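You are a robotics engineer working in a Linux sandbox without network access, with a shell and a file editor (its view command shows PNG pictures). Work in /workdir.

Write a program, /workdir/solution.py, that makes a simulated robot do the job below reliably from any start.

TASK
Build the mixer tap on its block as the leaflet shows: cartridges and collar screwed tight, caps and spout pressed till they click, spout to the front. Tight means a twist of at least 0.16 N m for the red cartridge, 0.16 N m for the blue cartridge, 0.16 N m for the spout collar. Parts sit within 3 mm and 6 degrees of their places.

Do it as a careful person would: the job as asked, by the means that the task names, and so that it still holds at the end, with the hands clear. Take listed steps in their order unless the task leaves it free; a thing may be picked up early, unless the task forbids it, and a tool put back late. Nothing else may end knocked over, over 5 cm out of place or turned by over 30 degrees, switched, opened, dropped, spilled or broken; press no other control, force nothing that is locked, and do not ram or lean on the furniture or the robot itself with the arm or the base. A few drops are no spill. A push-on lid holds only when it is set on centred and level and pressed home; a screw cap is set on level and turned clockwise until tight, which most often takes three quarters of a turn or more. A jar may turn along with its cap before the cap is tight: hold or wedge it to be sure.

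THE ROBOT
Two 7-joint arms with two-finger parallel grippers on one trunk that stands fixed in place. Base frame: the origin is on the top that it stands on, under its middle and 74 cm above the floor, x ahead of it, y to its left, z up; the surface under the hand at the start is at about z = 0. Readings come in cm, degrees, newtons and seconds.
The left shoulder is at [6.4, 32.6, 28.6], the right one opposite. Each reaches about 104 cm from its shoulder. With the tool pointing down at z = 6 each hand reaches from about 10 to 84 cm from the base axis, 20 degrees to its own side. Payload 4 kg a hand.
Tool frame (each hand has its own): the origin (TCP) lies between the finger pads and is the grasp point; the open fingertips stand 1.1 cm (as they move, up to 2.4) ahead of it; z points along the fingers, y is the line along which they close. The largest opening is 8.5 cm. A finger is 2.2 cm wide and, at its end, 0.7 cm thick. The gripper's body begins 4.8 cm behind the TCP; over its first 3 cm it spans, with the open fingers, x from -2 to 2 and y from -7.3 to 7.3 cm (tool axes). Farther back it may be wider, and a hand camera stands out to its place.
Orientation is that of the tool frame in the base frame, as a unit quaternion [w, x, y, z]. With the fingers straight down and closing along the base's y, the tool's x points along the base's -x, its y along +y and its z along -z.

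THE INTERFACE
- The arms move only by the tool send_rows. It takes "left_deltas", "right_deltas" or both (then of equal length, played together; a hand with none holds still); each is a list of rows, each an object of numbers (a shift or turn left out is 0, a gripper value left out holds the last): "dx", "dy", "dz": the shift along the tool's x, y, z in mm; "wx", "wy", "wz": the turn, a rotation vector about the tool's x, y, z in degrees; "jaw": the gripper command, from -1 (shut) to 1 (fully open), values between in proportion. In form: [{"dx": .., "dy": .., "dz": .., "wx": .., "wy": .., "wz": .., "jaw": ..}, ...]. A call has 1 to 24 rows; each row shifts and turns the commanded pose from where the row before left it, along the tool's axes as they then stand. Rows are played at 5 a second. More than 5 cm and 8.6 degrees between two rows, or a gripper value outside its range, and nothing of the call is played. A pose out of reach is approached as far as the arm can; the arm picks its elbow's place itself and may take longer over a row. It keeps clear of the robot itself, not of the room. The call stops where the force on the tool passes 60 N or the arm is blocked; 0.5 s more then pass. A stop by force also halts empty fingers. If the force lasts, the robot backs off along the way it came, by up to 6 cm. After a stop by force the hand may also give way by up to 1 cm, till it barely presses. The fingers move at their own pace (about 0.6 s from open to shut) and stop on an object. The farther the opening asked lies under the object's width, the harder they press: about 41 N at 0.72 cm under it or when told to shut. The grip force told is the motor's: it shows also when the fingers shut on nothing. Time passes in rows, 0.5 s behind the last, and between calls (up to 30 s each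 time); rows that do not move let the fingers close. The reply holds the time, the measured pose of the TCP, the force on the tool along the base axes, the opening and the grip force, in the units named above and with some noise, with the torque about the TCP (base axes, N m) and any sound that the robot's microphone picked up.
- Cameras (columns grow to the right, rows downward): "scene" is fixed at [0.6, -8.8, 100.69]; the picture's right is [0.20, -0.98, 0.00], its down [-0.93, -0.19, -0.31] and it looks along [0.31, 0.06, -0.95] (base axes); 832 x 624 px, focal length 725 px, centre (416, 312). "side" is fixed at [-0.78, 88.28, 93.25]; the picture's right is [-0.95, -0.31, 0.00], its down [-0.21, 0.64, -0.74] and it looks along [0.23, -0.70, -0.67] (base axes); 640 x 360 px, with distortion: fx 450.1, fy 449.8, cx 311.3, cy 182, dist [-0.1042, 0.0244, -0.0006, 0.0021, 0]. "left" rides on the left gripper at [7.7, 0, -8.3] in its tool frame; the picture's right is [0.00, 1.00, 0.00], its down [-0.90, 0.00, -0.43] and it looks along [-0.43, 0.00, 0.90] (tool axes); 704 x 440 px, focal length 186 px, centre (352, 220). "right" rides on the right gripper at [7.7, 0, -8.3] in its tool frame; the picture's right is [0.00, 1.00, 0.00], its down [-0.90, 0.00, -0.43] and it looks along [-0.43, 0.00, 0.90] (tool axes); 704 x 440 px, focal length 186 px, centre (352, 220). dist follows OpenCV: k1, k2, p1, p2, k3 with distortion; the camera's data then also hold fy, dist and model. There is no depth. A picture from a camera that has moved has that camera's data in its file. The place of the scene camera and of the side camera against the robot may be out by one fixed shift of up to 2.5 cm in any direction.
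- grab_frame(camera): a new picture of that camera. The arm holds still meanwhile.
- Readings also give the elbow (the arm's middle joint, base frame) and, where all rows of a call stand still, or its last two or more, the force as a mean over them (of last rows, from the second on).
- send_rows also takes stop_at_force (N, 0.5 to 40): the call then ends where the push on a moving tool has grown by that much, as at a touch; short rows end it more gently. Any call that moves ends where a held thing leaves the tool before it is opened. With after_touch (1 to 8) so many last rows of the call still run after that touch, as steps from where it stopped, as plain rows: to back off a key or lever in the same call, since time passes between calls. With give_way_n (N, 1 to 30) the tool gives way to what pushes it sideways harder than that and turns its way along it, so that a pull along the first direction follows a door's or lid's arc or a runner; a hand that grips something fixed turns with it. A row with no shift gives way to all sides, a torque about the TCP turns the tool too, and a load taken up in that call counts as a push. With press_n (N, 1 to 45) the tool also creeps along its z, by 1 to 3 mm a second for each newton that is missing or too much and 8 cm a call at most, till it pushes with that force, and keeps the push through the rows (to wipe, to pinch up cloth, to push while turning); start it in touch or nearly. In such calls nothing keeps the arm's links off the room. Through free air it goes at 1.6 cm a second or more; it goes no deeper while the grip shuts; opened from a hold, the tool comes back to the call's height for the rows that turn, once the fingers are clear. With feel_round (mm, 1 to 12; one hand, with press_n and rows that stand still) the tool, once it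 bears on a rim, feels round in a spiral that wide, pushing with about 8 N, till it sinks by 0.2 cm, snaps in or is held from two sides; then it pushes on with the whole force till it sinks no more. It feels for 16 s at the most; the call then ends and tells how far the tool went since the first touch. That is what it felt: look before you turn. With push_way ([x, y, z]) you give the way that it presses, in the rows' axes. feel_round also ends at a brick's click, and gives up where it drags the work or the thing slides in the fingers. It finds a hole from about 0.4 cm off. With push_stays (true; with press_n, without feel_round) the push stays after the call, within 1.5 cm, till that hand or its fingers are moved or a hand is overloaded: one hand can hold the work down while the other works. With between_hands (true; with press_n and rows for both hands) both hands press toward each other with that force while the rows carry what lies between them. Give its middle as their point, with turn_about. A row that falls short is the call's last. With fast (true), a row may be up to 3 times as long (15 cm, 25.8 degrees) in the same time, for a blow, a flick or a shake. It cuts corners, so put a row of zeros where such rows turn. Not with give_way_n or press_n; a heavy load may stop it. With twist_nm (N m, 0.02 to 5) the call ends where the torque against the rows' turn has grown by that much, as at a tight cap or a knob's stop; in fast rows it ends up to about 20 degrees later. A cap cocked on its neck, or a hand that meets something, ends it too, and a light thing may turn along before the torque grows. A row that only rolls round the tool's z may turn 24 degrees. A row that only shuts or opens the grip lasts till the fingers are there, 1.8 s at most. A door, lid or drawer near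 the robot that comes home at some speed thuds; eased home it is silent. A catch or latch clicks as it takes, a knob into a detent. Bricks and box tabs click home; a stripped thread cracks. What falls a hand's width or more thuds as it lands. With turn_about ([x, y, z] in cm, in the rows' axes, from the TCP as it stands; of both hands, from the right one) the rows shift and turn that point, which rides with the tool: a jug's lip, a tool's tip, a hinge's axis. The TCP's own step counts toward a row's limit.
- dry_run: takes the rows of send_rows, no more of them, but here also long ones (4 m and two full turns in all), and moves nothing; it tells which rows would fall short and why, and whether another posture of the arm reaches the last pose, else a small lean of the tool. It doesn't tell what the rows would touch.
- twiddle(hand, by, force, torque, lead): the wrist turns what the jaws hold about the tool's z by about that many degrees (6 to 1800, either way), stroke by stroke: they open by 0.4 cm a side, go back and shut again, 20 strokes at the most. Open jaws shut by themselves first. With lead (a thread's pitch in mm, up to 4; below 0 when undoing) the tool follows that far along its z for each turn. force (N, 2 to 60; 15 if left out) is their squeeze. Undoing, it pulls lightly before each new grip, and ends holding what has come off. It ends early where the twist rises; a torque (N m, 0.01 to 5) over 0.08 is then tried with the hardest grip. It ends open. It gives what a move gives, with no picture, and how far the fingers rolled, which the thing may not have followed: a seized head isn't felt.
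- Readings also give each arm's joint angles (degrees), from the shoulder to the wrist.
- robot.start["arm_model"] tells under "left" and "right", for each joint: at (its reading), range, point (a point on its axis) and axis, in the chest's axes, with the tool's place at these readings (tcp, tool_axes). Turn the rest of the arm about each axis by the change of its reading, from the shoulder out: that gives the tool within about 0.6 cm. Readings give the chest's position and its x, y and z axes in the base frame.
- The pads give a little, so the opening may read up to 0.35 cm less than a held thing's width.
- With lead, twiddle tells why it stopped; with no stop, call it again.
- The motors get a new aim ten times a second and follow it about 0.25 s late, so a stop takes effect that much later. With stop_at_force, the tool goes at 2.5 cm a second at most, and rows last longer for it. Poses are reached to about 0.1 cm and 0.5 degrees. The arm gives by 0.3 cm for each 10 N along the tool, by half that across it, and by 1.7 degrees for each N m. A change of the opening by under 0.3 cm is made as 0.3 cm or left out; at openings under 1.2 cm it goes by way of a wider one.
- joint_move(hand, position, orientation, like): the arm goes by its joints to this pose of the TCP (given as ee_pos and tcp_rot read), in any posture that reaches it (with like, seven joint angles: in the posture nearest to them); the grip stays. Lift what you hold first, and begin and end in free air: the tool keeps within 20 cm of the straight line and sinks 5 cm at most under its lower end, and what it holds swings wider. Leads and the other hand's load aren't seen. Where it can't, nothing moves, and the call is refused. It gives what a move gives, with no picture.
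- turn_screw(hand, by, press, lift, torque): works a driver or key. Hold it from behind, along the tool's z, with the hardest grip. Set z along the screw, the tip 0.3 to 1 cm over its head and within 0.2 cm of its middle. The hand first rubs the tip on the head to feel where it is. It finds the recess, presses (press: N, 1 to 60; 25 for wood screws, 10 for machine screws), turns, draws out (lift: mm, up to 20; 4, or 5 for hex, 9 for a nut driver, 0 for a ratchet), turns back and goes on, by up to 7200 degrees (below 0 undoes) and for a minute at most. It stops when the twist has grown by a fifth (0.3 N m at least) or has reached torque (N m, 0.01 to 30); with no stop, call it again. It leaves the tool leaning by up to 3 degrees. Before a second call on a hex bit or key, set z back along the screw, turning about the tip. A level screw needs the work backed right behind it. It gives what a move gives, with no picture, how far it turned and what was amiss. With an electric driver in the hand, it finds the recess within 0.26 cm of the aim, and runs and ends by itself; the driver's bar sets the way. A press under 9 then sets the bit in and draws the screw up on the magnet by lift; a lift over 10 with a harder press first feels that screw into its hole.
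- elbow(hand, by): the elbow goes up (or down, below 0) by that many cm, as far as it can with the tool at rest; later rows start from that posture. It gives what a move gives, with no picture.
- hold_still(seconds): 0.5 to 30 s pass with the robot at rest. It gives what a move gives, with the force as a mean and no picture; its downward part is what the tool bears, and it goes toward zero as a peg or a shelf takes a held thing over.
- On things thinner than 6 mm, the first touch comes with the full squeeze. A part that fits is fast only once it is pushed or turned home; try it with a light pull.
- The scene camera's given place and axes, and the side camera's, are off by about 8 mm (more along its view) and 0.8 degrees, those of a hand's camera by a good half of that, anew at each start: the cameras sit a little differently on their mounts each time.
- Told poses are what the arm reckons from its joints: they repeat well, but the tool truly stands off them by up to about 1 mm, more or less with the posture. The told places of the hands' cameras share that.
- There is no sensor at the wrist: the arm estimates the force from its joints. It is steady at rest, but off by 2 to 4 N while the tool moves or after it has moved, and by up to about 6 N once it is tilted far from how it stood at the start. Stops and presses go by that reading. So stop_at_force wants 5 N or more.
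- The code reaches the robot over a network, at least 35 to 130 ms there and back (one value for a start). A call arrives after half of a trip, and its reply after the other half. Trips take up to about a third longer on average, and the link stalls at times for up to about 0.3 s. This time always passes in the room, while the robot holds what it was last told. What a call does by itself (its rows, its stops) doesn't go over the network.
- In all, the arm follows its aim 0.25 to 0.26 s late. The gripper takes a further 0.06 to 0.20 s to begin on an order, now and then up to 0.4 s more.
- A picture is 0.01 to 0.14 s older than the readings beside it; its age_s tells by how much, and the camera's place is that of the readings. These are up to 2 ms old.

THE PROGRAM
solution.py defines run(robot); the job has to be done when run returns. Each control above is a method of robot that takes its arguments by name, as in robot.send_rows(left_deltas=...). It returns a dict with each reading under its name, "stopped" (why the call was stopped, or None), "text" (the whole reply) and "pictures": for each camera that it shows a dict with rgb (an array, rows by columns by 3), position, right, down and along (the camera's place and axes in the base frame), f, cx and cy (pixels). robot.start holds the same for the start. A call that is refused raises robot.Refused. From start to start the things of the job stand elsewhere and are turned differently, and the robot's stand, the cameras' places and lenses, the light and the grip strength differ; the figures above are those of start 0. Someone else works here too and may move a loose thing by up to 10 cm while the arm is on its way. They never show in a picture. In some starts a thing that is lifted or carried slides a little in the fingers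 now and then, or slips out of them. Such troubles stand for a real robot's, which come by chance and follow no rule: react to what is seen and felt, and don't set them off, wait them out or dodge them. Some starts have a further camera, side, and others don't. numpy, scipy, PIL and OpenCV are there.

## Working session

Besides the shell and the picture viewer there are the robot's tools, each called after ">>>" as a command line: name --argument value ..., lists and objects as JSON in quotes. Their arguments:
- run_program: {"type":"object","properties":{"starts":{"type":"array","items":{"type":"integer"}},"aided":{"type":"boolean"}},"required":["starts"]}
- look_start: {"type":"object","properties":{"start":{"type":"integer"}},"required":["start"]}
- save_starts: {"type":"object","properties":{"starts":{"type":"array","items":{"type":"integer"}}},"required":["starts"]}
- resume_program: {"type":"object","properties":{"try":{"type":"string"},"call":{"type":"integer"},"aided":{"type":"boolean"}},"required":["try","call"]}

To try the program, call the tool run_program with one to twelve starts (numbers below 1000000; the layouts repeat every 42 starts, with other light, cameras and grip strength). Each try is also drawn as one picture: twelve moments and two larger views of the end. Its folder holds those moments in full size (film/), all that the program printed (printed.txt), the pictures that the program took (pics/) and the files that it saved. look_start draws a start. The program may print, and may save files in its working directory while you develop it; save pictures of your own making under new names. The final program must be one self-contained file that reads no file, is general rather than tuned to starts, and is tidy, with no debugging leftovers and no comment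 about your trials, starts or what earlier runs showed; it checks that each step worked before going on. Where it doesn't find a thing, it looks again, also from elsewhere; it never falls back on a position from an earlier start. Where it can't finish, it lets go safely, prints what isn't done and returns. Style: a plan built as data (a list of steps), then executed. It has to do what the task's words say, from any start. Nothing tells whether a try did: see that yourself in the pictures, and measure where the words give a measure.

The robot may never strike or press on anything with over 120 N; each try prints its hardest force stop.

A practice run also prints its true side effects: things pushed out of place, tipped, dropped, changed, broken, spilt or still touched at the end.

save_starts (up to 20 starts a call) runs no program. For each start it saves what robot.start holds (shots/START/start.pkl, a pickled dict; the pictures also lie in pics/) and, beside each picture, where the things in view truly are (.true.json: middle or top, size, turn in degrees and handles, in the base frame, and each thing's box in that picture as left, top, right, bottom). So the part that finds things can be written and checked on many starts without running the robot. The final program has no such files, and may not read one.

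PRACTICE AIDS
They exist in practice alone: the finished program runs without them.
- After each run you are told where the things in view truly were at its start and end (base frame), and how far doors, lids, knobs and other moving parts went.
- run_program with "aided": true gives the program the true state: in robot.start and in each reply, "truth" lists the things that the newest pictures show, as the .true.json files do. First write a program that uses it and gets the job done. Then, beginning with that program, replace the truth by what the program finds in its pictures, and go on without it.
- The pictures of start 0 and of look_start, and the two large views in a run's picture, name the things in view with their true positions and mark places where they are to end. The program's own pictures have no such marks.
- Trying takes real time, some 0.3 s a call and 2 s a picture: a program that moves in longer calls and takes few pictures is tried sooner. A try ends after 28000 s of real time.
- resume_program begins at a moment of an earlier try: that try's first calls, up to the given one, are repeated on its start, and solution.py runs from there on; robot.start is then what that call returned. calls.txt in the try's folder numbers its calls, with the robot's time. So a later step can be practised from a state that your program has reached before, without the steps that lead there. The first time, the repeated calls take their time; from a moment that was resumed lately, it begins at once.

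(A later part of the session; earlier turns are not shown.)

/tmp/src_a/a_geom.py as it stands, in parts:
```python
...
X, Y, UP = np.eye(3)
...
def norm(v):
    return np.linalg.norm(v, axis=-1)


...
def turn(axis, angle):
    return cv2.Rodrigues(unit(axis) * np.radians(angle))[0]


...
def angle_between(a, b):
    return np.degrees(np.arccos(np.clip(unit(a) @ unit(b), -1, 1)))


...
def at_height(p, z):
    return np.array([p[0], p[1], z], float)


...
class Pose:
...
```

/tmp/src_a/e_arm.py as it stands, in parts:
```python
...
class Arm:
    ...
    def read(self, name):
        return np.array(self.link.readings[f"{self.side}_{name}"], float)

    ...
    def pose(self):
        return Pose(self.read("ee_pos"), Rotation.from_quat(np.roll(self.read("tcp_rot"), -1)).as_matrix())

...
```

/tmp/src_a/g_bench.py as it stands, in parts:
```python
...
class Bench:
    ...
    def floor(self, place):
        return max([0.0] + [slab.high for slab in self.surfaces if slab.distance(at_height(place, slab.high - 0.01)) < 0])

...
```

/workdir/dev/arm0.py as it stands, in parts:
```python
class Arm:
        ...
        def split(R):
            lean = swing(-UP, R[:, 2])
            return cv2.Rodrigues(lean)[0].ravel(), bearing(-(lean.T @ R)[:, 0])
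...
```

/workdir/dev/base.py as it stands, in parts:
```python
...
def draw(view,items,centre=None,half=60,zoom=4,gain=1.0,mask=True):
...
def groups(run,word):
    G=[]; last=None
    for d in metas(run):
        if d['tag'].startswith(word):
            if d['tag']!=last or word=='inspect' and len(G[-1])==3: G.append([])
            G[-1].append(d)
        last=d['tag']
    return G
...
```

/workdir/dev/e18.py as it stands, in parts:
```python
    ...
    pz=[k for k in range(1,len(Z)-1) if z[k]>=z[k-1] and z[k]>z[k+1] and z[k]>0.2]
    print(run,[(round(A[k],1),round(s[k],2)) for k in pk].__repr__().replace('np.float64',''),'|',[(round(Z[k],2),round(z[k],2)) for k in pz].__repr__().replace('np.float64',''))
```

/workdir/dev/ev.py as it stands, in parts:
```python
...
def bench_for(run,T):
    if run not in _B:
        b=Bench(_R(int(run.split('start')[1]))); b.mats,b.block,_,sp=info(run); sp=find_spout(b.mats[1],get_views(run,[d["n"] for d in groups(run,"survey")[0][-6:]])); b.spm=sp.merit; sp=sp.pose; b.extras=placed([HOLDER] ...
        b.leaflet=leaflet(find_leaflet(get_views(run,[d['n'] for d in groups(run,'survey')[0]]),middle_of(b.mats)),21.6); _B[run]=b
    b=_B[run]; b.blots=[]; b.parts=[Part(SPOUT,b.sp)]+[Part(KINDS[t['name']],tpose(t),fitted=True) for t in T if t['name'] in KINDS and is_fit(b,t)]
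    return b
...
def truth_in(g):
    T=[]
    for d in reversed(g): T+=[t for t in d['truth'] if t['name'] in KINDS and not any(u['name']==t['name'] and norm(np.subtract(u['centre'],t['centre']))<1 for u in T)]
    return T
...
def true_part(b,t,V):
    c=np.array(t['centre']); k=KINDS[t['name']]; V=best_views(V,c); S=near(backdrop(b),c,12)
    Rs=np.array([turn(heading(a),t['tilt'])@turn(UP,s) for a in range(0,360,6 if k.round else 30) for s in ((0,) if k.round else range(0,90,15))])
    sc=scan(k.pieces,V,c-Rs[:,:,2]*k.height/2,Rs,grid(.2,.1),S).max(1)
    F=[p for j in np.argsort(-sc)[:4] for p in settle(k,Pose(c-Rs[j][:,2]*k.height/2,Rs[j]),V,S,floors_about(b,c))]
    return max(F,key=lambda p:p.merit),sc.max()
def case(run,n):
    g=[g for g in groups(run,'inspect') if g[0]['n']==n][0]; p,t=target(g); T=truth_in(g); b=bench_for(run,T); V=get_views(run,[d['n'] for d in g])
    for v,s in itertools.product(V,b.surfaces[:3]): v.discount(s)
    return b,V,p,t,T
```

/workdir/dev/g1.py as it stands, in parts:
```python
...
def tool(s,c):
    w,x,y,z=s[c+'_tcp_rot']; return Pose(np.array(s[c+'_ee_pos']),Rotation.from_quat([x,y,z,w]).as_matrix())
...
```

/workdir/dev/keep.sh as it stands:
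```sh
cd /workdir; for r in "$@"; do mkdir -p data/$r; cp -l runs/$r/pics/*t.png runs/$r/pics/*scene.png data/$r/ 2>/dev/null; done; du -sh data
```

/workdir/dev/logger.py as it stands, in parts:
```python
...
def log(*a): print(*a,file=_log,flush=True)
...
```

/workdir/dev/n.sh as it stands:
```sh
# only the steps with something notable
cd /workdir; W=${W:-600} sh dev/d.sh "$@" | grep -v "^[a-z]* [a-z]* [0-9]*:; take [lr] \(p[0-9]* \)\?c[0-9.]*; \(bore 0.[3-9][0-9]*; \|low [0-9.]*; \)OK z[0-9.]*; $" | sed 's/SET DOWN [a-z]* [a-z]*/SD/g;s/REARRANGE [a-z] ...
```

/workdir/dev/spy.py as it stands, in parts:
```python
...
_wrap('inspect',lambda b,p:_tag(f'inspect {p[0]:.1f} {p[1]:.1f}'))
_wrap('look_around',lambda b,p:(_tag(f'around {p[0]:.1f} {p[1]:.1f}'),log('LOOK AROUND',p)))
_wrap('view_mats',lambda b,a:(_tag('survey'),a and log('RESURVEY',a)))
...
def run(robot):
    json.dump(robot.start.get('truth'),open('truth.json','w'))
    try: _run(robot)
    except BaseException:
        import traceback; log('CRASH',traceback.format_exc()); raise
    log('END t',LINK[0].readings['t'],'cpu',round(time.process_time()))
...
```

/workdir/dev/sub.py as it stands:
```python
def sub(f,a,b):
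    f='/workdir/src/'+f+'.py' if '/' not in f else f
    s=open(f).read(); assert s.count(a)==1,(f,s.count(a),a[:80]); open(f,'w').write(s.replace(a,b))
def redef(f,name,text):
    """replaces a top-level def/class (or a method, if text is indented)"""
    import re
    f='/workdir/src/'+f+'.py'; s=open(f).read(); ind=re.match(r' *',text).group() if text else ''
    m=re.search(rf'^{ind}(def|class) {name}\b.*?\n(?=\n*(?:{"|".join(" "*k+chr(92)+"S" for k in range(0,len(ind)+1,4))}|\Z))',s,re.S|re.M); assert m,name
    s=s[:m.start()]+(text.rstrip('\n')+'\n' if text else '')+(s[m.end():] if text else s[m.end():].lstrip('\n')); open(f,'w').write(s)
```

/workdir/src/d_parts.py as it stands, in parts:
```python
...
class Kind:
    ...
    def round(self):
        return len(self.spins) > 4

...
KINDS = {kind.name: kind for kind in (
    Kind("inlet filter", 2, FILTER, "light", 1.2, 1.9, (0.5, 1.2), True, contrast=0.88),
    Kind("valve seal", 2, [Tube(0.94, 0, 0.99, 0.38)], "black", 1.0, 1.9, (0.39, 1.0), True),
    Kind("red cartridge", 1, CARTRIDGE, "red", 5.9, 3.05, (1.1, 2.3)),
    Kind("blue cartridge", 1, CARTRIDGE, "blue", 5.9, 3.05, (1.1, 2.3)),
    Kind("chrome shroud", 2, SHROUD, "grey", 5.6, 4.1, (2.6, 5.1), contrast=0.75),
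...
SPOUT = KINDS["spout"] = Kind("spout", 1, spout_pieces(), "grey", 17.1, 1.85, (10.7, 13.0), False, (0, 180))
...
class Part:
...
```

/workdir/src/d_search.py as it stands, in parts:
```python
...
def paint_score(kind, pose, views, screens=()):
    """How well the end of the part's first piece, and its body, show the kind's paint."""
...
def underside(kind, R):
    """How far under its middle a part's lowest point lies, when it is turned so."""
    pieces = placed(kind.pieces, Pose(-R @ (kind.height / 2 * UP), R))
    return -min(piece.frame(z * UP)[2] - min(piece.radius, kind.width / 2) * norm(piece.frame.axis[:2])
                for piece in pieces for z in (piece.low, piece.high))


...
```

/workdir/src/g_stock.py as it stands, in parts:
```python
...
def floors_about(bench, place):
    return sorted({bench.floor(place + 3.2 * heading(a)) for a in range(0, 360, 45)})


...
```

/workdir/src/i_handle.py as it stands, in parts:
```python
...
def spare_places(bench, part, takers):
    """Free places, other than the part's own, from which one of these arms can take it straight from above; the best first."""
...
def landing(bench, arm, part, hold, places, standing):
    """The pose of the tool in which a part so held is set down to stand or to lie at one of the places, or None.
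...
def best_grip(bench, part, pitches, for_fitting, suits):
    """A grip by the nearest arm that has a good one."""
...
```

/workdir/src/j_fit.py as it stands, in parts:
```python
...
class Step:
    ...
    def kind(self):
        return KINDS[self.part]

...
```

>>> run_program --starts '[84,86,8,11]' --aided true

```text
start 84: the program crashed; ended at 2862 s after 1485 calls; force stops 0; side effects: none; picture: runs/038_start84/film.png
truly, at the start (base frame, cm): mixer body middle [27.3, -12.0, 3.6], turned -176.0 degrees; inlet filter middle [20.8, 23.4, 0.6], turned 156.0 degrees; valve seal middle [49.2, 21.9, 1.5], turned 45.0 degrees; chrome shroud middle [40.6, 28.2, 3.8], turned 54.0 degrees; cross handle middle [40.6, 17.4, 1.9], turned 2.0 degrees; inlet filter middle [24.2, -40.5, 1.6], turned 151.0 degrees; valve seal middle [41.7, -35.5, 1.5], turned 10.0 degrees; chrome shroud middle [25.8, -34.9, 3.8], turned 56.0 degrees; cross handle middle [42.7, -29.1, 1.9], turned 47.0 degrees; spout seal middle [25.5, 24.8, 1.5], turned -18.0 degrees; spout bush middle [33.8, 34.6, 0.8], turned 177.0 degrees; red cartridge middle [32.3, 18.4, 4.0], turned 84.0 degrees; red index cap middle [27.8, 31.5, 1.7], turned -113.0 degrees; blue cartridge middle [27.6, -29.4, 4.0], turned 84.0 degrees; blue index cap middle [19.1, -41.2, 1.7], turned -15.0 degrees; spout collar middle [47.8, 26.9, 2.0], turned 84.0 degrees
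truly, at the end (base frame, cm): mixer body middle [27.3, -12.0, 3.6], turned -176.0 degrees; inlet filter middle [18.4, -12.6, 4.6], turned -52.0 degrees; valve seal middle [18.4, -12.7, 5.7], turned -13.0 degrees; chrome shroud middle [36.3, -11.4, 6.8], turned 9.0 degrees; cross handle middle [36.3, -11.4, 10.5], turned 4.0 degrees; inlet filter middle [36.3, -11.3, 4.6], turned 175.0 degrees; valve seal middle [36.3, -11.4, 5.7], turned 55.0 degrees; chrome shroud middle [18.4, -12.8, 6.8], turned -176.0 degrees; cross handle middle [18.4, -12.7, 10.5], turned -176.0 degrees; spout seal middle [27.4, -12.1, 4.5], turned -22.0 degrees; spout bush middle [27.4, -12.1, 5.8], turned 135.0 degrees; red cartridge middle [36.3, -11.4, 9.3], turned 140.0 degrees; red index cap middle [36.3, -11.4, 12.1], turned -159.0 degrees; blue cartridge middle [18.4, -12.7, 9.3], turned 107.0 degrees; blue index cap middle [26.1, -37.2, 1.9], turned -40.0 degrees; spout collar middle [27.3, -12.0, 6.4], turned -70.0 degrees
 (blue socket): the chrome shroud is not where it was seen; trying again
GIVEN UP blue index cap (blue socket) the chrome shroud is not where it was seen
spout bush (spout socket): dropped; trying again
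spout collar (spout socket): dropped; trying again
spout collar (spout socket): the spout collar has slipped; trying again
spout (spout socket): dropped; trying again
Traceback (most recent call last):
  File "solution.py", line 2325, in run
    try: _run(robot)
         ~~~~^^^^^^^
  File "solution.py", line 2219, in run
    persist(to_do[0], attempt, bench, to_do[0])
    ~~~~~~~^^^^^^^^^^^^^^^^^^^^^^^^^^^^^^^^^^^^
  File "solution.py", line 2344, in persist
    try: return _persist(what,action,*a)
                ~~~~~~~~^^^^^^^^^^^^^^^^
  File "solution.py", line 2202, in persist
    return action(*arguments)
  File "solution.py", line 2269, in g
    try: r=f(*a,**k)
           ~^^^^^^^^
  File "solution.py", line 2189, in attempt
    arm, place = free_hands(bench)
                 ~~~~~~~~~~^^^^^^^
  File "solution.py", line 2269, in g
    try: r=f(*a,**k)
           ~^^^^^^^^
  File "solution.py", line 2182, in free_hands
    if part and not turns_up(bench, part.kind, place):
                    ~~~~~~~~^^^^^^^^^^^^^^^^^^^^^^^^^
  File "solution.py", line 1576, in turns_up
    look_around(bench, place)
    ~~~~~~~~~~~^^^^^^^^^^^^^^
  File "solution.py", line 2269, in g
    try: r=f(*a,**k)
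           ~^^^^^^^^
  File "solution.py", line 1567, in look_around
    take_stock(bench, views, around(place, 16))
    ~~~~~~~~~~^^^^^^^^^^^^^^^^^^^^^^^^^^^^^^^^^
  File "solution.py", line 2274, in g
    if after: after(r,x,time.process_time()-t,*a,**k)
              ~~~~~^^^^^^^^^^^^^^^^^^^^^^^^^^^^^^^^^^
  File "solution.py", line 2291, in _stock
    pickle.dump(dict(mats=[(m.p,m.R) for m in bench.mats],block=(bench.block.p,bench.block.R),mounts={a.side:(a.mount.p,a.mount.R) for a in bench.working},spout=[(p.pose.p,p.pose.R) for p in bench.parts if p.kind is SPOUT][0]),open('info.pkl','wb'))
                                                                                                                                                                 ~~~~~~~~~~~~~~~~~~~~~~~~~~~~~~~~~~~~~~~~~~~~~~~~~~~~~~~~~~~~~^^^
IndexError: list index out of range

start 86: the program crashed; ended at 1941 s after 1058 calls; force stops 0; side effects: none; picture: runs/038_start86/film.png
truly, at the start (base frame, cm): mixer body middle [30.2, -19.6, 3.6], turned -15.0 degrees; inlet filter middle [31.3, 13.0, 1.6], turned -100.0 degrees; valve seal middle [19.1, 24.3, 0.5], turned -35.0 degrees; chrome shroud middle [33.3, 18.1, 3.8], turned -96.0 degrees; cross handle middle [38.2, 8.3, 1.9], turned -92.0 degrees; inlet filter middle [43.5, -45.9, 1.6], turned 153.0 degrees; valve seal middle [22.9, -42.8, 1.5], turned 176.0 degrees; chrome shroud middle [44.8, -38.8, 3.8], turned -16.0 degrees; cross handle middle [36.0, -45.1, 1.9], turned -21.0 degrees; spout seal middle [22.3, 6.7, 1.5], turned -138.0 degrees; spout bush middle [25.1, 13.3, 1.8], turned 41.0 degrees; red cartridge middle [30.2, 7.7, 4.0], turned 88.0 degrees; red index cap middle [23.0, 18.9,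 1.7], turned 88.0 degrees; blue cartridge middle [27.5, -38.3, 4.0], turned 82.0 degrees; blue index cap middle [18.5, -48.1, 1.7], turned 82.0 degrees; spout collar middle [45.0, 17.2, 2.0], turned 88.0 degrees
truly, at the end (base frame, cm): mixer body middle [30.2, -19.6, 3.6], turned -15.0 degrees; chrome shroud middle [38.9, -21.9, 6.8], turned -121.0 degrees; cross handle middle [21.5, -17.3, 10.5], turned -105.0 degrees; valve seal middle [21.5, -17.3, 5.7], turned -105.0 degrees; chrome shroud middle [21.6, -17.2, 6.8], turned 38.0 degrees; cross handle middle [38.9, -21.9, 10.5], turned -105.0 degrees; spout seal middle [30.2, -19.6, 4.5], turned -137.0 degrees; spout bush middle [30.3, -19.6, 5.8], turned 167.0 degrees; red cartridge middle [21.5, -17.3, 9.3], turned 134.0 degrees; red index cap middle [21.5, -17.3, 12.1], turned 37.0 degrees; blue cartridge middle [38.9, -21.9, 9.3], turned 156.0 degrees; blue index cap middle [38.9, -21.9, 12.1], turned -145.0 degrees; spout collar middle [30.2, -19.6, 6.4], turned 174.0 degrees; swan-neck spout middle [29.8, -36.0, 2.2], turned -141.0 degrees; spout board middle [30.2, -44.2, 2.0], turned -98.0 degrees; dishcloth middle [14.4, 59.6, 0.3], its own corners [[-0.7, 75.9, 0.3], [-1.8, 45.7, 0.5], [28.5, 43.9, 0.3], [29.7, 74.1, 0.3]], 100% lying open
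e (blue socket): the blue cartridge is not where it was seen; trying again
cross handle (red socket): dropped; trying again
red index cap (red socket): dropped; trying again
blue index cap (blue socket): dropped; trying again
spout bush (spout socket): dropped; trying again
spout collar (spout socket): dropped; trying again
spout (spout socket): dropped; trying again
Traceback (most recent call last):
  File "solution.py", line 2325, in run
    try: _run(robot)
         ~~~~^^^^^^^
  File "solution.py", line 2219, in run
    persist(to_do[0], attempt, bench, to_do[0])
    ~~~~~~~^^^^^^^^^^^^^^^^^^^^^^^^^^^^^^^^^^^^
  File "solution.py", line 2344, in persist
    try: return _persist(what,action,*a)
                ~~~~~~~~^^^^^^^^^^^^^^^^
  File "solution.py", line 2202, in persist
    return action(*arguments)
  File "solution.py", line 2269, in g
    try: r=f(*a,**k)
           ~^^^^^^^^
  File "solution.py", line 2189, in attempt
    arm, place = free_hands(bench)
                 ~~~~~~~~~~^^^^^^^
  File "solution.py", line 2269, in g
    try: r=f(*a,**k)
           ~^^^^^^^^
  File "solution.py", line 2182, in free_hands
    if part and not turns_up(bench, part.kind, place):
                    ~~~~~~~~^^^^^^^^^^^^^^^^^^^^^^^^^
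  File "solution.py", line 1576, in turns_up
    look_around(bench, place)
    ~~~~~~~~~~~^^^^^^^^^^^^^^
  File "solution.py", line 2269, in g
    try: r=f(*a,**k)
           ~^^^^^^^^
  File "solution.py", line 1567, in look_around
    take_stock(bench, views, around(place, 16))
    ~~~~~~~~~~^^^^^^^^^^^^^^^^^^^^^^^^^^^^^^^^^
  File "solution.py", line 2274, in g
    if after: after(r,x,time.process_time()-t,*a,**k)
              ~~~~~^^^^^^^^^^^^^^^^^^^^^^^^^^^^^^^^^^
  File "solution.py", line 2291, in _stock
    pickle.dump(dict(mats=[(m.p,m.R) for m in bench.mats],block=(bench.block.p,bench.block.R),mounts={a.side:(a.mount.p,a.mount.R) for a in bench.working},spout=[(p.pose.p,p.pose.R) for p in bench.parts if p.kind is SPOUT][0]),open('info.pkl','wb'))
                                                                                                                                                                 ~~~~~~~~~~~~~~~~~~~~~~~~~~~~~~~~~~~~~~~~~~~~~~~~~~~~~~~~~~~~~^^^
IndexError: list index out of range

start 8: the program crashed; ended at 2589 s after 1271 calls; force stops 0; side effects: none; picture: runs/038_start8/film.png
truly, at the start (base frame, cm): mixer body middle [26.3, -9.5, 3.6], turned 14.0 degrees; inlet filter middle [25.9, 20.1, 1.6], turned 87.0 degrees; valve seal middle [35.5, 9.9, 0.5], turned 174.0 degrees; chrome shroud middle [17.5, 30.5, 2.0], turned -108.0 degrees; cross handle middle [39.3, 15.8, 1.9], turned -97.0 degrees; inlet filter middle [36.0, -38.8, 1.6], turned -57.0 degrees; valve seal middle [44.6, -38.3, 0.5], turned 169.0 degrees; chrome shroud middle [20.8, -39.3, 3.8], turned 80.0 degrees; cross handle middle [14.2, -25.3, 1.7], turned -179.0 degrees; spout seal middle [21.7, 15.3, 1.5], turned 35.0 degrees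; spout bush middle [48.6, 16.3, 1.8], turned -29.0 degrees; red cartridge middle [31.3, 15.9, 4.0], turned 83.0 degrees; red index cap middle [25.1, 27.6, 1.7], turned 83.0 degrees; blue cartridge middle [25.3, -29.3, 4.0], turned 81.0 degrees; blue index cap middle [14.4, -38.7, 1.7], turned 50.0 degrees; spout collar middle [46.8, 24.1, 2.0], turned 83.0 degrees
truly, at the end (base frame, cm): mixer body middle [26.3, -9.5, 3.6], turned 14.0 degrees; inlet filter middle [35.0, -7.4, 4.6], turned 65.0 degrees; valve seal middle [35.0, -7.4, 5.7], turned 163.0 degrees; chrome shroud middle [35.0, -7.5, 6.8], turned 44.0 degrees; cross handle middle [17.5, -11.7, 10.5], turned -167.0 degrees; inlet filter middle [17.6, -11.8, 4.6], turned 28.0 degrees; valve seal middle [17.6, -11.7, 5.7], turned -115.0 degrees; chrome shroud middle [17.5, -11.7, 6.8], turned 165.0 degrees; cross handle middle [35.0, -7.4, 10.5], turned -166.0 degrees; spout seal middle [26.3, -9.5, 4.5], turned -170.0 degrees; spout bush middle [26.3, -9.6, 5.8], turned -160.0 degrees; red cartridge middle [17.5, -11.7, 9.3], turned 120.0 degrees; red index cap middle [29.4, -19.0, 0.7], turned -166.0 degrees; blue cartridge middle [35.0, -7.4, 9.3], turned 48.0 degrees; blue index cap middle [35.0, -7.4, 12.1], turned 139.0 degrees; spout collar middle [26.3, -9.5, 6.4], turned -63.0 degrees
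d socket): the red index cap does not go into its place; trying again
red index cap (red socket): dropped; trying again
red index cap (red socket): the red index cap has slid in the fingers; trying again
GIVEN UP red index cap (red socket) the red index cap has not clicked
blue index cap (blue socket): dropped; trying again
spout (spout socket): dropped; trying again
Traceback (most recent call last):
  File "solution.py", line 2325, in run
    try: _run(robot)
         ~~~~^^^^^^^
  File "solution.py", line 2219, in run
    persist(to_do[0], attempt, bench, to_do[0])
    ~~~~~~~^^^^^^^^^^^^^^^^^^^^^^^^^^^^^^^^^^^^
  File "solution.py", line 2344, in persist
    try: return _persist(what,action,*a)
                ~~~~~~~~^^^^^^^^^^^^^^^^
  File "solution.py", line 2202, in persist
    return action(*arguments)
  File "solution.py", line 2269, in g
    try: r=f(*a,**k)
           ~^^^^^^^^
  File "solution.py", line 2189, in attempt
    arm, place = free_hands(bench)
                 ~~~~~~~~~~^^^^^^^
  File "solution.py", line 2269, in g
    try: r=f(*a,**k)
           ~^^^^^^^^
  File "solution.py", line 2182, in free_hands
    if part and not turns_up(bench, part.kind, place):
                    ~~~~~~~~^^^^^^^^^^^^^^^^^^^^^^^^^
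  File "solution.py", line 1576, in turns_up
    look_around(bench, place)
    ~~~~~~~~~~~^^^^^^^^^^^^^^
  File "solution.py", line 2269, in g
    try: r=f(*a,**k)
           ~^^^^^^^^
  File "solution.py", line 1567, in look_around
    take_stock(bench, views, around(place, 16))
    ~~~~~~~~~~^^^^^^^^^^^^^^^^^^^^^^^^^^^^^^^^^
  File "solution.py", line 2274, in g
    if after: after(r,x,time.process_time()-t,*a,**k)
              ~~~~~^^^^^^^^^^^^^^^^^^^^^^^^^^^^^^^^^^
  File "solution.py", line 2291, in _stock
    pickle.dump(dict(mats=[(m.p,m.R) for m in bench.mats],block=(bench.block.p,bench.block.R),mounts={a.side:(a.mount.p,a.mount.R) for a in bench.working},spout=[(p.pose.p,p.pose.R) for p in bench.parts if p.kind is SPOUT][0]),open('info.pkl','wb'))
                                                                                                                                                                 ~~~~~~~~~~~~~~~~~~~~~~~~~~~~~~~~~~~~~~~~~~~~~~~~~~~~~~~~~~~~~^^^
IndexError: list index out of range

start 11: the program crashed; ended at 5153 s after 2420 calls; force stops 0; side effects: none; picture: runs/038_start11/film.png
truly, at the start (base frame, cm): mixer body middle [25.2, -6.9, 3.6], turned 159.0 degrees; inlet filter middle [31.0, 37.3, 0.6], turned 30.0 degrees; valve seal middle [46.4, 35.3, 0.5], turned 23.0 degrees; chrome shroud middle [30.6, 30.2, 3.8], turned -93.0 degrees; cross handle middle [44.7, 19.9, 1.9], turned -49.0 degrees; inlet filter middle [23.5, -28.1, 1.6], turned -4.0 degrees; valve seal middle [15.5, -24.7, 0.9], turned -102.0 degrees; chrome shroud middle [25.4, -32.9, 3.8], turned 87.0 degrees; cross handle middle [46.4, -34.7, 1.2], turned -164.0 degrees; spout seal middle [21.1, 36.4, 1.2], turned -12.0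 degrees; spout bush middle [17.9, 20.2, 0.8], turned -162.0 degrees; red cartridge middle [30.1, 19.7, 4.0], turned 87.0 degrees; red index cap middle [21.5, 29.4, 1.7], turned 178.0 degrees; blue cartridge middle [27.6, -28.0, 4.0], turned 86.0 degrees; blue index cap middle [19.2, -38.4, 1.7], turned 86.0 degrees; spout collar middle [45.0, 29.0, 2.0], turned 87.0 degrees
truly, at the end (base frame, cm): mixer body middle [25.2, -6.9, 3.6], turned 160.0 degrees; inlet filter middle [16.8, -3.8, 4.6], turned -61.0 degrees; valve seal middle [33.6, -10.2, 5.7], turned -52.0 degrees; chrome shroud middle [16.8, -3.9, 6.8], turned -155.0 degrees; cross handle middle [33.6, -10.1, 10.5], turned -21.0 degrees; inlet filter middle [33.6, -10.0, 4.6], turned 0.0 degrees; chrome shroud middle [33.7, -10.2, 6.8], turned 106.0 degrees; cross handle middle [16.8, -3.8, 10.5], turned -20.0 degrees; spout seal middle [25.1, -6.9, 4.5], turned 66.0 degrees; spout bush middle [25.2, -7.0, 5.8], turned 99.0 degrees; red cartridge middle [33.6, -10.1, 9.3], turned 128.0 degrees; red index cap middle [33.6, -10.1, 12.1], turned 148.0 degrees; blue cartridge middle [16.8, -3.8, 9.3], turned -169.0 degrees; blue index cap middle [28.9, 7.0, 0.7], turned -124.0 degrees; spout collar middle [25.2, -6.9, 6.4], turned -145.0 degrees; swan-neck spout middle [30.8, -18.5, 2.0], turned -100.0 degrees
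lue index cap (blue socket): the blue index cap can't be taken as it has to be; trying again
blue index cap (blue socket): the blue index cap can't be taken as it has to be; trying again
GIVEN UP blue index cap (blue socket) the blue index cap can't be taken as it has to be
spout collar (spout socket): dropped; trying again
spout (spout socket): dropped; trying again
Traceback (most recent call last):
  File "solution.py", line 2325, in run
    try: _run(robot)
         ~~~~^^^^^^^
  File "solution.py", line 2219, in run
    persist(to_do[0], attempt, bench, to_do[0])
    ~~~~~~~^^^^^^^^^^^^^^^^^^^^^^^^^^^^^^^^^^^^
  File "solution.py", line 2344, in persist
    try: return _persist(what,action,*a)
                ~~~~~~~~^^^^^^^^^^^^^^^^
  File "solution.py", line 2202, in persist
    return action(*arguments)
  File "solution.py", line 2269, in g
    try: r=f(*a,**k)
           ~^^^^^^^^
  File "solution.py", line 2189, in attempt
    arm, place = free_hands(bench)
                 ~~~~~~~~~~^^^^^^^
  File "solution.py", line 2269, in g
    try: r=f(*a,**k)
           ~^^^^^^^^
  File "solution.py", line 2182, in free_hands
    if part and not turns_up(bench, part.kind, place):
                    ~~~~~~~~^^^^^^^^^^^^^^^^^^^^^^^^^
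  File "solution.py", line 1576, in turns_up
    look_around(bench, place)
    ~~~~~~~~~~~^^^^^^^^^^^^^^
  File "solution.py", line 2269, in g
    try: r=f(*a,**k)
           ~^^^^^^^^
  File "solution.py", line 1567, in look_around
    take_stock(bench, views, around(place, 16))
    ~~~~~~~~~~^^^^^^^^^^^^^^^^^^^^^^^^^^^^^^^^^
  File "solution.py", line 2274, in g
    if after: after(r,x,time.process_time()-t,*a,**k)
              ~~~~~^^^^^^^^^^^^^^^^^^^^^^^^^^^^^^^^^^
  File "solution.py", line 2291, in _stock
    pickle.dump(dict(mats=[(m.p,m.R) for m in bench.mats],block=(bench.block.p,bench.block.R),mounts={a.side:(a.mount.p,a.mount.R) for a in bench.working},spout=[(p.pose.p,p.pose.R) for p in bench.parts if p.kind is SPOUT][0]),open('info.pkl','wb'))
                                                                                                                                                                 ~~~~~~~~~~~~~~~~~~~~~~~~~~~~~~~~~~~~~~~~~~~~~~~~~~~~~~~~~~~~~^^^
IndexError: list index out of range
```

```bash
cd /workdir && python3 - <<'E'
exec(open('/workdir/dev/sub.py').read())
sub('/workdir/dev/spy.py',"    pickle.dump(dict(mats","    if any(p.kind is SPOUT and p.tilt<3 for p in bench.parts): pickle.dump(dict(mats")
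sub('/workdir/dev/spy.py',"log('CRASH',traceback.format_exc()); raise","log('CRASH',traceback.format_exc()); print('CRASH')")
E
R=$(cd runs; ls -d 038*); sh dev/keep.sh $R; for r in $R; do W=430 sh dev/d.sh $r | grep -A1 "DROPPED\|!!\|==" | grep -v "^--" | sed 's/SET DOWN [a-z]* [a-z]*/SD/g;s/REARRANGE [a-z]* [a-z]*/RE/g;s/socket True/sock/g;s/LOOK AROUND/LA/g' | awk '{k=$1 $2; if(++n[k]<=5) print}' | grep "^==\|^cap\|^cart\|^coll\|^hand\|^bush"; done | cut -c1-430 | head -70
```

```text
2.7G	data
== 038_start11
cartridge blue 633:; take l c0.2; 341 l send_ t 694.7 [23.0, -19.35, 14.79] F [1.1, -0.4, 0.2] Tz -0.11 o 4.52 0 heard: thud; !! DROPPED [ 23.01 -19.35 14.79]; !! dropped; 
cartridge blue 695:; LA [ 23.01 -19.35 14.79]; take l c0.1; low 6.74; OK z9.3; 
handle red 1082:; take l c0.1; 528 l send_ t 1109.6 [41.19, 1.15, 15.7] F [2.1, -1.0, -2.2] Tz -0.13 o 4.83 0 heard: thud; !! DROPPED [41.19 1.15 15.69]; !! dropped; 
handle red 1110:; LA [41.19 1.15 15.69]; take l c0.2; in hand agree 0.25; low 9.66; OK z10.5; 
cap red 1302:; stock 645 sea*1.7 OFF(e0.27 tilt 89/90); take r c0.1; 657 r send_ t 1348.2 [27.39, 23.24, 14.51] F [-1.6, 1.5, -0.8] Tz -0.14 o 3.57 0 heard: thud; !! DROPPED [27.4 23.24 14.51]; !! dropped; 
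cap red 1349:; LA [27.4 23.24 14.51]; take l c0.9; low 11.58; OK z12.1; 
cap blue 1418:; RE cap; take r p20 c1.5; SD cap; 715 r send_ t 1482.3 [34.06, -33.48, 24.45] F [0.8, -1.3, 1.8] Tz -0.05 o 3.57 0 heard: thud; !! DROPPED [ 34.06 -33.48 24.45]; !! dropped; 
cap blue 1483:; LA [ 34.06 -33.48 24.45]; stock 731 cap*1.3 OFF(e0.11 tilt 0/180); stock 739 cap*1.5 OFF(e0.05 tilt 0/180); RE cap; take l p20 c1.1; SD; 757 l send_ t 1562.0 [23.89, 19.2, 13.56] F [1.4, -0.1, 0.1] Tz -0.15 o 3.88 0 heard: thud; !! DROPPED [23.89 19.21 13.55]; !! dropped; 
cap blue 1563:; LA [23.89 19.21 13.55]; stock 778 cap*1.4 OFF(e0.08 tilt 0/180); RE cap; take l p10 c0.4; SD; stock 809 cap*1.4 OFF(e0.07 tilt 0/180); RE cap; take l c0.1; SD; stock 841 cap*1.5 OFF(e0.07 tilt 0/180); RE cap; take l c0.1; SD; stock 872 cap*1.4 OFF(e0.06 tilt 0/180); take r c0.1; !! the blue index ca
cap blue 1893:; SD cap; stock 910 cap*1.5 OFF(e0.11 tilt 0/180); RE cap; take l c0.2; SD; stock 942 cap*1.7 OFF(e0.06 tilt 0/180); RE cap; take l c0.2; SD; stock 973 cap*1.8 OFF(e0.06 tilt 0/180); RE cap; take l c0.3; SD; stock 1004 cap*1.8 OFF(e0.05 tilt 0/180); RE cap; take l c0.3; SET D
collar spout 4887:; take l c0.1; 2318 l send_ t 4912.8 [42.03, 12.88, 14.61] F [2.1, 1.6, -0.6] Tz -0.21 o 5.66 0 heard: thud; !! DROPPED [42.02 12.88 14.6 ]; !! dropped; 
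collar spout 4913:; LA [42.02 12.88 14.6 ]; stock 2330 cap*2.3 OFF(e0.36 tilt 180/180); take l c0.3; low 5.86; OK z6.4; 
== 038_start8
cartridge blue 604:; take l c0.2; 340 l send_ t 662.6 [31.99, -19.5, 14.33] F [-1.7, 0.0, -0.8] Tz -0.17 o 4.52 0 heard: thud; !! DROPPED [ 31.99 -19.5 14.33]; !! dropped; 
cartridge blue 663:; LA [ 31.99 -19.5 14.33]; stock 355 car*0.7 OFF(e0.11 tilt 97/107); RE; take l t106 p36 c3.2; SD; 381 REFUSED joint_move was refused: it found no way there; nothing moved {'position': [36.78, 28.61, 18.2], 'like': [-34.1, 46.53, 0.0, 109.55, -42.5, 87.27, 163.06], 'orientation': [-0.44, -0.53, 0.63, -0.37]} [42.4, 56.9, -0.8, 48.6, -30.9, 92.6, -59.1]; tak
handle red 1276:; take l c0.2; 624 l send_ t 1301.2 [33.24, 1.42, 14.75] F [-1.6, 0.3, -0.4] Tz -0.05 o 4.83 0 heard: thud; !! DROPPED [33.24 1.42 14.75]; !! dropped; 
handle red 1302:; LA [33.24 1.42 14.75]; take l c0.2; low 9.58; OK z10.5; 
cap red 1477:; take r c0.1; 741 r send_ t 1522.3 [24.42, 11.42, 18.41] F [0.0, -0.4, -0.3] Tz -0.12 o 3.61 0 heard: thud; !! DROPPED [24.42 11.42 18.4 ]; !! dropped; 
cap red 1523:; LA [24.42 11.42 18.4 ]; RE cap; take l c0.4; SD; RE cap; take l c0.2; SD; RE cap; take l c0.0; SD; !! DROPPED [40.48 9.89 12.98]; !! dropped; 
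cap red 1711:; LA [40.48 9.89 12.98]; take l c0.2; !! the red index cap does not go into its place; 
cap red 1795:; SD cap; stock 885 cap*1.7 OFF(e0.06 tilt 0/180); RE cap; take l c0.1; SD; 901 l send_ t 1857.3 [34.74, 11.69, 14.52] F [0.0, 1.5, -0.7] Tz 0.09 o 5.66 0 heard: thud; !! DROPPED [34.74 11.69 14.51]; !! dropped; 
cap red 1858:; LA [34.74 11.69 14.51]; stock 913 cap*1.9 OFF(e0.33 tilt 180/180); stock 919 cap*1.7 OFF(e0.05 tilt 0/180); RE cap; take l c0.1; SD; stock 945 cap*1.7 OFF(e0.06 tilt 0/180); take l c0.3; HAND [0.23, -0.12, -4.98, 154.0]; !! the red index cap has slid in the fingers; 
cap blue 2164:; RE cap; take r p30 c2.0; SD cap; 1067 r send_ t 2206.7 [28.67, -27.02, 20.63] F [-1.5, -1.3, -0.1] Tz -0.18 o 3.57 0 heard: thud; !! DROPPED [ 28.67 -27.02 20.63]; !! dropped; 
cap blue 2207:; LA [ 28.67 -27.02 20.63]; stock 1083 MISS(red index cap t180); stock 1089 MISS(red index cap t180); take r c0.2; low 11.55; OK z12.1; 
== 038_start84
cartridge blue 607:; take l c0.2; 353 l send_ t 664.5 [23.08, -22.48, 14.39] F [-0.5, 1.2, -0.4] Tz -0.06 o 4.52 0 heard: thud; !! DROPPED [ 23.08 -22.48 14.38]; !! dropped; 
cartridge blue 665:; LA [ 23.08 -22.48 14.38]; stock 369 car*0.9 OFF(e0.26 tilt 95/107); stock 375 MISS(blue cartridge t107); LA [ 27.82 -21.54 1.38]; stock 383 MISS(blue cartridge t107); stock 401 EXTRA(chrome shroud 0.9 [ 40. -44. 3.]); stock 407 EXTRA(chrome shroud 0.9 [ 40. -44. 3.]); stock 421 MISS(blue cartridge t107); RESURVEY 1; stock 465 car*1.4 OFF(e0.25 tilt 98/107) EXTRA(chrome shroud 0.9 [ 40. -4
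handle red 1605:; take l c0.2; 797 l send_ t 1632.0 [41.72, 13.87, 13.25] F [0.4, 1.9, 0.3] Tz 0.34 o 4.84 0 heard: thud; !! DROPPED [41.72 13.87 13.25]; !! dropped; 
handle red 1633:; LA [41.72 13.87 13.25]; take l c0.2; low 9.6; OK z10.5; 
handle blue 1689:; take r c0.1; HAND [-0.02, 0.03, -0.01, 6.0]; !! the cross handle does not go into its place; 
handle blue 1748:; SD; take l c0.3; low 9.58; OK z10.5; 
cap red 1830:; take r c0.1; 939 r send_ t 1867.4 [36.84, 18.81, 16.0] F [-0.9, -0.7, -1.1] Tz 0.11 o 3.56 0 heard: thud; !! DROPPED [36.84 18.81 16. ]; !! dropped; 
cap red 1868:; LA [36.84 18.81 16. ]; take l c0.2; low 11.53; OK z12.1; 
cap blue 1941:; RE cap; take r p20 c1.5; SD cap; 1007 r send_ t 1994.7 [26.54, -41.75, 24.67] F [-0.9, -1.2, -0.8] Tz 0.02 o 3.56 0 heard: thud; !! DROPPED [ 26.54 -41.75 24.67]; !! dropped; 
cap blue 1995:; LA [ 26.54 -41.75 24.67]; stock 1022 cap*1.6 OFF(e0.17 tilt 0/180) EXTRA(chrome shroud 0.9 [ 40. -44. 3.]); stock 1030 cap*1.7 OFF(e0.10 tilt 0/180); RE cap; take r t88 p38 c3.1; !! the chrome shroud is not where it was seen; 
cap blue 2058:; stock 1053 cap*1.6 OFF(e0.12 tilt 0/180); RE cap; take r t88 p38 c3.7; !! the chrome shroud is not where it was seen; 
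cap blue 2104:; stock 1076 cap*1.6 OFF(e0.11 tilt 0/180); RE cap; take r t88 p38 c4.3; !! the chrome shroud is not where it was seen; 
cap blue 2147:; stock 1099 cap*1.7 OFF(e0.11 tilt 0/180); RE cap; take r t88 p38 c4.9; !! the chrome shroud is not where it was seen; 
bush spout 2461:; take l c0.7; 1281 l send_ t 2487.2 [38.03, 28.04, 15.6] F [0.4, 2.3, -0.1] Tz 0.1 o 3.87 0 heard: thud; !! DROPPED [38.02 28.04 15.6 ]; !! dropped; 
bush spout 2488:; LA [38.02 28.04 15.6 ]; take l c0.2; sock [-0.04 0.02] 0.59; low 6.36; OK z5.8; 
collar spout 2551:; take l c0.1; 1346 l send_ t 2578.1 [39.52, -0.3, 17.61] F [0.6, 2.6, 0.5] Tz 0.1 o 5.68 0 heard: thud; !! DROPPED [39.52 -0.29 17.61]; !! dropped; 
collar spout 2579:; LA [39.52 -0.29 17.61]; take r c0.2; !! the spout collar has slipped; 
collar spout 2630:; LA [40.63 -1.51 7.12]; take r c0.5; low 5.84; OK z6.4; 
== 038_start86
cartridge blue 611:; RE; take r p10 c0.5; SD; !! DROPPED [ 34.41 -27.62 13.35]; !! dropped; 
cartridge blue 653:; LA [ 34.41 -27.62 13.35]; stock 361 car*0.9 OFF(e0.18 tilt 97/107); RE; take r t105 p45 c2.5; SD; 381 REFUSED joint_move was refused: it found no way there; nothing moved {'position': [32.44, -4.72, 20.26], 'like': [13.22, 41.96, -0.0, 98.19, -43.99, 87.04, 149.07], 'orientation': [-0.47, 0.3, 0.81, 0.17]} [-48.0, 13.4, 1.5, 137.1, -45.6, 63.0, -29.3]; ta
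handle red 1120:; RE; take r p10 c1.1; SD; 606 r send_ t 1161.2 [39.77, -32.52, 20.4] F [-1.6, -1.9, 1.0] Tz 0.1 o 4.88 0 heard: thud; !! DROPPED [ 39.77 -32.52 20.4 ]; !! dropped; 
handle red 1162:; LA [ 39.77 -32.52 20.4 ]; take l c0.1; low 9.56; OK z10.5; 
cap red 1309:; take r c0.1; 709 r send_ t 1350.0 [24.69, 14.92, 14.33] F [-2.0, -0.3, 0.7] Tz -0.22 o 3.6 0 heard: thud; !! DROPPED [24.7 14.93 14.33]; !! dropped; 
cap red 1351:; LA [24.7 14.93 14.33]; stock 723 cap1.8 OFF(e0.11 tilt 11/0); take r c0.2; low 11.58; OK z12.1; 
cap blue 1427:; RE cap; take r p10 c0.5; SD cap; 769 r send_ t 1461.8 [40.59, -31.22, 23.7] F [-1.5, 1.0, 2.3] Tz -0.09 o 3.55 0 heard: thud; !! DROPPED [ 40.59 -31.22 23.7 ]; !! dropped; 
cap blue 1463:; LA [ 40.59 -31.22 23.7 ]; take r c0.4; low 11.58; OK z12.1; 
bush spout 1585:; take l c0.2; 877 l send_ t 1610.2 [30.25, 0.78, 13.97] F [-1.9, 1.7, 2.8] Tz 0.31 o 3.89 0 heard: thud; !! DROPPED [30.24 0.78 13.96]; !! dropped; 
bush spout 1611:; LA [30.24 0.78 13.96]; take r c0.1; low 6.38; OK z5.8; 
collar spout 1688:; take l c0.1; 953 l send_ t 1717.6 [45.37, 11.95, 14.74] F [0.4, 2.5, 2.0] Tz 0.19 o 5.59 0 heard: thud; !! DROPPED [45.37 11.95 14.73]; !! dropped; 
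collar spout 1718:; LA [45.37 11.95 14.73]; take l c0.1; low 5.83; OK z6.4; 
```

```bash
cd /workdir && cat > dev/e27.py <<'E'
exec(open('/workdir/dev/ev.py').read())
rng=np.random.default_rng(1)
for run in ('038_start11',):
    b=bench_for(run,[]); b.working=b.arms; sp=b.parts[0]
    for a in b.arms: a.block=b.block
    for name in ('blue index cap','spout collar','chrome shroud'):
      k=KINDS[name]
      for c in ([34,-33.5,0],[28.9,7,0],[20,-20,0],[45,15,0]):
        R=turn(X,180); c=np.array(c,float); p=Part(k,Pose(at_height(c,b.floor(c)+underside(k,R)+k.height/2),R)); b.parts=[sp,p]; t=time.time(); places=spare_places(b,p,b.arms)
        P=[q for q in range(-170,181,10) if abs(abs(q)-180)<46]
        g0=best_grip(b,p,[140,-140],False,lambda a,h:True)
        g=best_grip(b,p,P,False,lambda a,h:landing(b,a,p,h,places,False))
        L=g and landing(b,g.arm,p,g.hold,places,False)
        print(name,round(p.pose.p[2],2),bool(g0),g and (g.arm.side,round(g.cost,1),round(angle_between(g.tool.axis,-UP)),round(angle_between(L.axis,-UP)),g.hold.p),round(time.time()-t,1))
E
python3 dev/e27.py | sed 's/np.float64//' | tail -20; W=900 sh dev/d.sh 038_start84 | grep "^cartridge blue" | sed 's/ EXTRA(chrome[^)]*)//g;s/stock [0-9]*; //g' | tail -n +2 | cut -c1-600
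```

```text
blue index cap 2.02 False None 2.7
blue index cap 1.02 False None 3.4
blue index cap 1.02 False None 3.0
blue index cap 1.02 False None 3.0
spout collar 2.9 True ('right', (6.5), 20, 70, array([-0.46, -0.  ,  0.92])) 3.4
spout collar 1.9 True ('right', (6.5), 20, 70, array([-0.46,  0.  ,  0.92])) 3.9
spout collar 1.9 True ('right', (6.5), 20, 70, array([-0.46,  0.  ,  0.92])) 3.6
spout collar 1.9 False None 3.7
chrome shroud 6.6 True ('right', (5.1), 40, 50, array([-2.47, -0.  , -1.8 ])) 1.7
chrome shroud 5.6 True ('left', (5.1), 40, 50, array([-2.47, -0.  , -1.8 ])) 1.8
chrome shroud 5.6 True ('right', (5.1), 40, 50, array([-2.47, -0.  , -1.8 ])) 1.8
chrome shroud 5.6 True ('left', (6.5), 40, 50, array([-2.47,  0.  , -0.55])) 3.8
cartridge blue 665:; LOOK AROUND [ 23.08 -22.48 14.38]; stock 369 car*0.9 OFF(e0.26 tilt 95/107); stock 375 MISS(blue cartridge t107); LOOK AROUND [ 27.82 -21.54 1.38]; stock 383 MISS(blue cartridge t107); stock 421 MISS(blue cartridge t107); RESURVEY 1; stock 465 car*1.4 OFF(e0.25 tilt 98/107); stock 471 car*0.9 OFF(e0.36 tilt 95/107); REARRANGE blue cartridge; take r t99 p39 c4.1; !! the fingers met something beside the blue cartridge; 
cartridge blue 934:; stock 489 MISS(blue cartridge t107); LOOK AROUND [ 27.8 -21.45 1.44]; stock 497 MISS(blue cartridge t107); stock 515 car*0.7 OFF(e0.17 tilt 94/107); RESURVEY 1; stock 588 car*0.8 OFF(e0.33 tilt 90/107); stock 594 car*0.8 OFF(e0.24 tilt 96/107); REARRANGE blue cartridge; take r t103 p43 c5.0; SET DOWN blue cartridge; take l c0.2; low 6.75; OK z9.3; 
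```

```bash
cd /workdir && cat > dev/e28.py <<'E'
exec(open('/workdir/dev/ev.py').read())
ims=[]
for run in ('038_start84','038_start8','038_start86','037_start18','034_start6'):
    for g in groups(run,'inspect'):
        p=np.array([*map(float,g[0]['tag'].split()[1:]),2]); T=truth_in(g); t=[t for t in T if 'cartr' in t['name'] and t['tilt']>30 and norm((t['centre']-p)[:2])<2]
        if t:
            t=t[0]; b,V,_,_,T=case(run,g[0]['n']); q,s=true_part(b,t,V); print(run,g[0]['n'],t['centre'],t['tilt'],round(q.merit,2),round(q.tilt),q.middle,round(s,2),round(paint_score(q.kind,q.pose,V),2),floors_about(b,q.middle))
            ims.append(np.hstack([draw(v,[(q.kind.pieces,q.pose)] if k else [],q.middle,48,2.6,1.3,False) for k,v in enumerate(V[:3])])); break
cv2.imwrite('dev/out/a.png',np.vstack([np.hstack(ims[k:k+2]) for k in (0,2)]))
E
python3 dev/e28.py | tail
```

```text
038_start84 371 [27.7, -21.4, 1.2] 107 1.06 104 [ 27.65 -21.46   1.23] 0.36 0.28 [0.0, 1.6]
038_start8 357 [36.9, -17.7, 1.2] 107 1.0 106 [ 36.78 -17.73   1.19] 0.35 0.26 [0.0]
038_start86 363 [31.0, -31.8, 1.2] 107 1.69 106 [ 31.06 -31.72   1.23] 0.33 0.8 [0.0, 1.0]
037_start18 331 [26.8, -41.2, 2.5] 90 2.17 90 [ 26.79 -41.29   2.51] 0.37 0.92 [1.0]
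034_start6 349 [23.7, -23.9, 2.5] 90 1.64 90 [ 23.68 -23.87   2.51] 0.4 0.63 [1.0]
```

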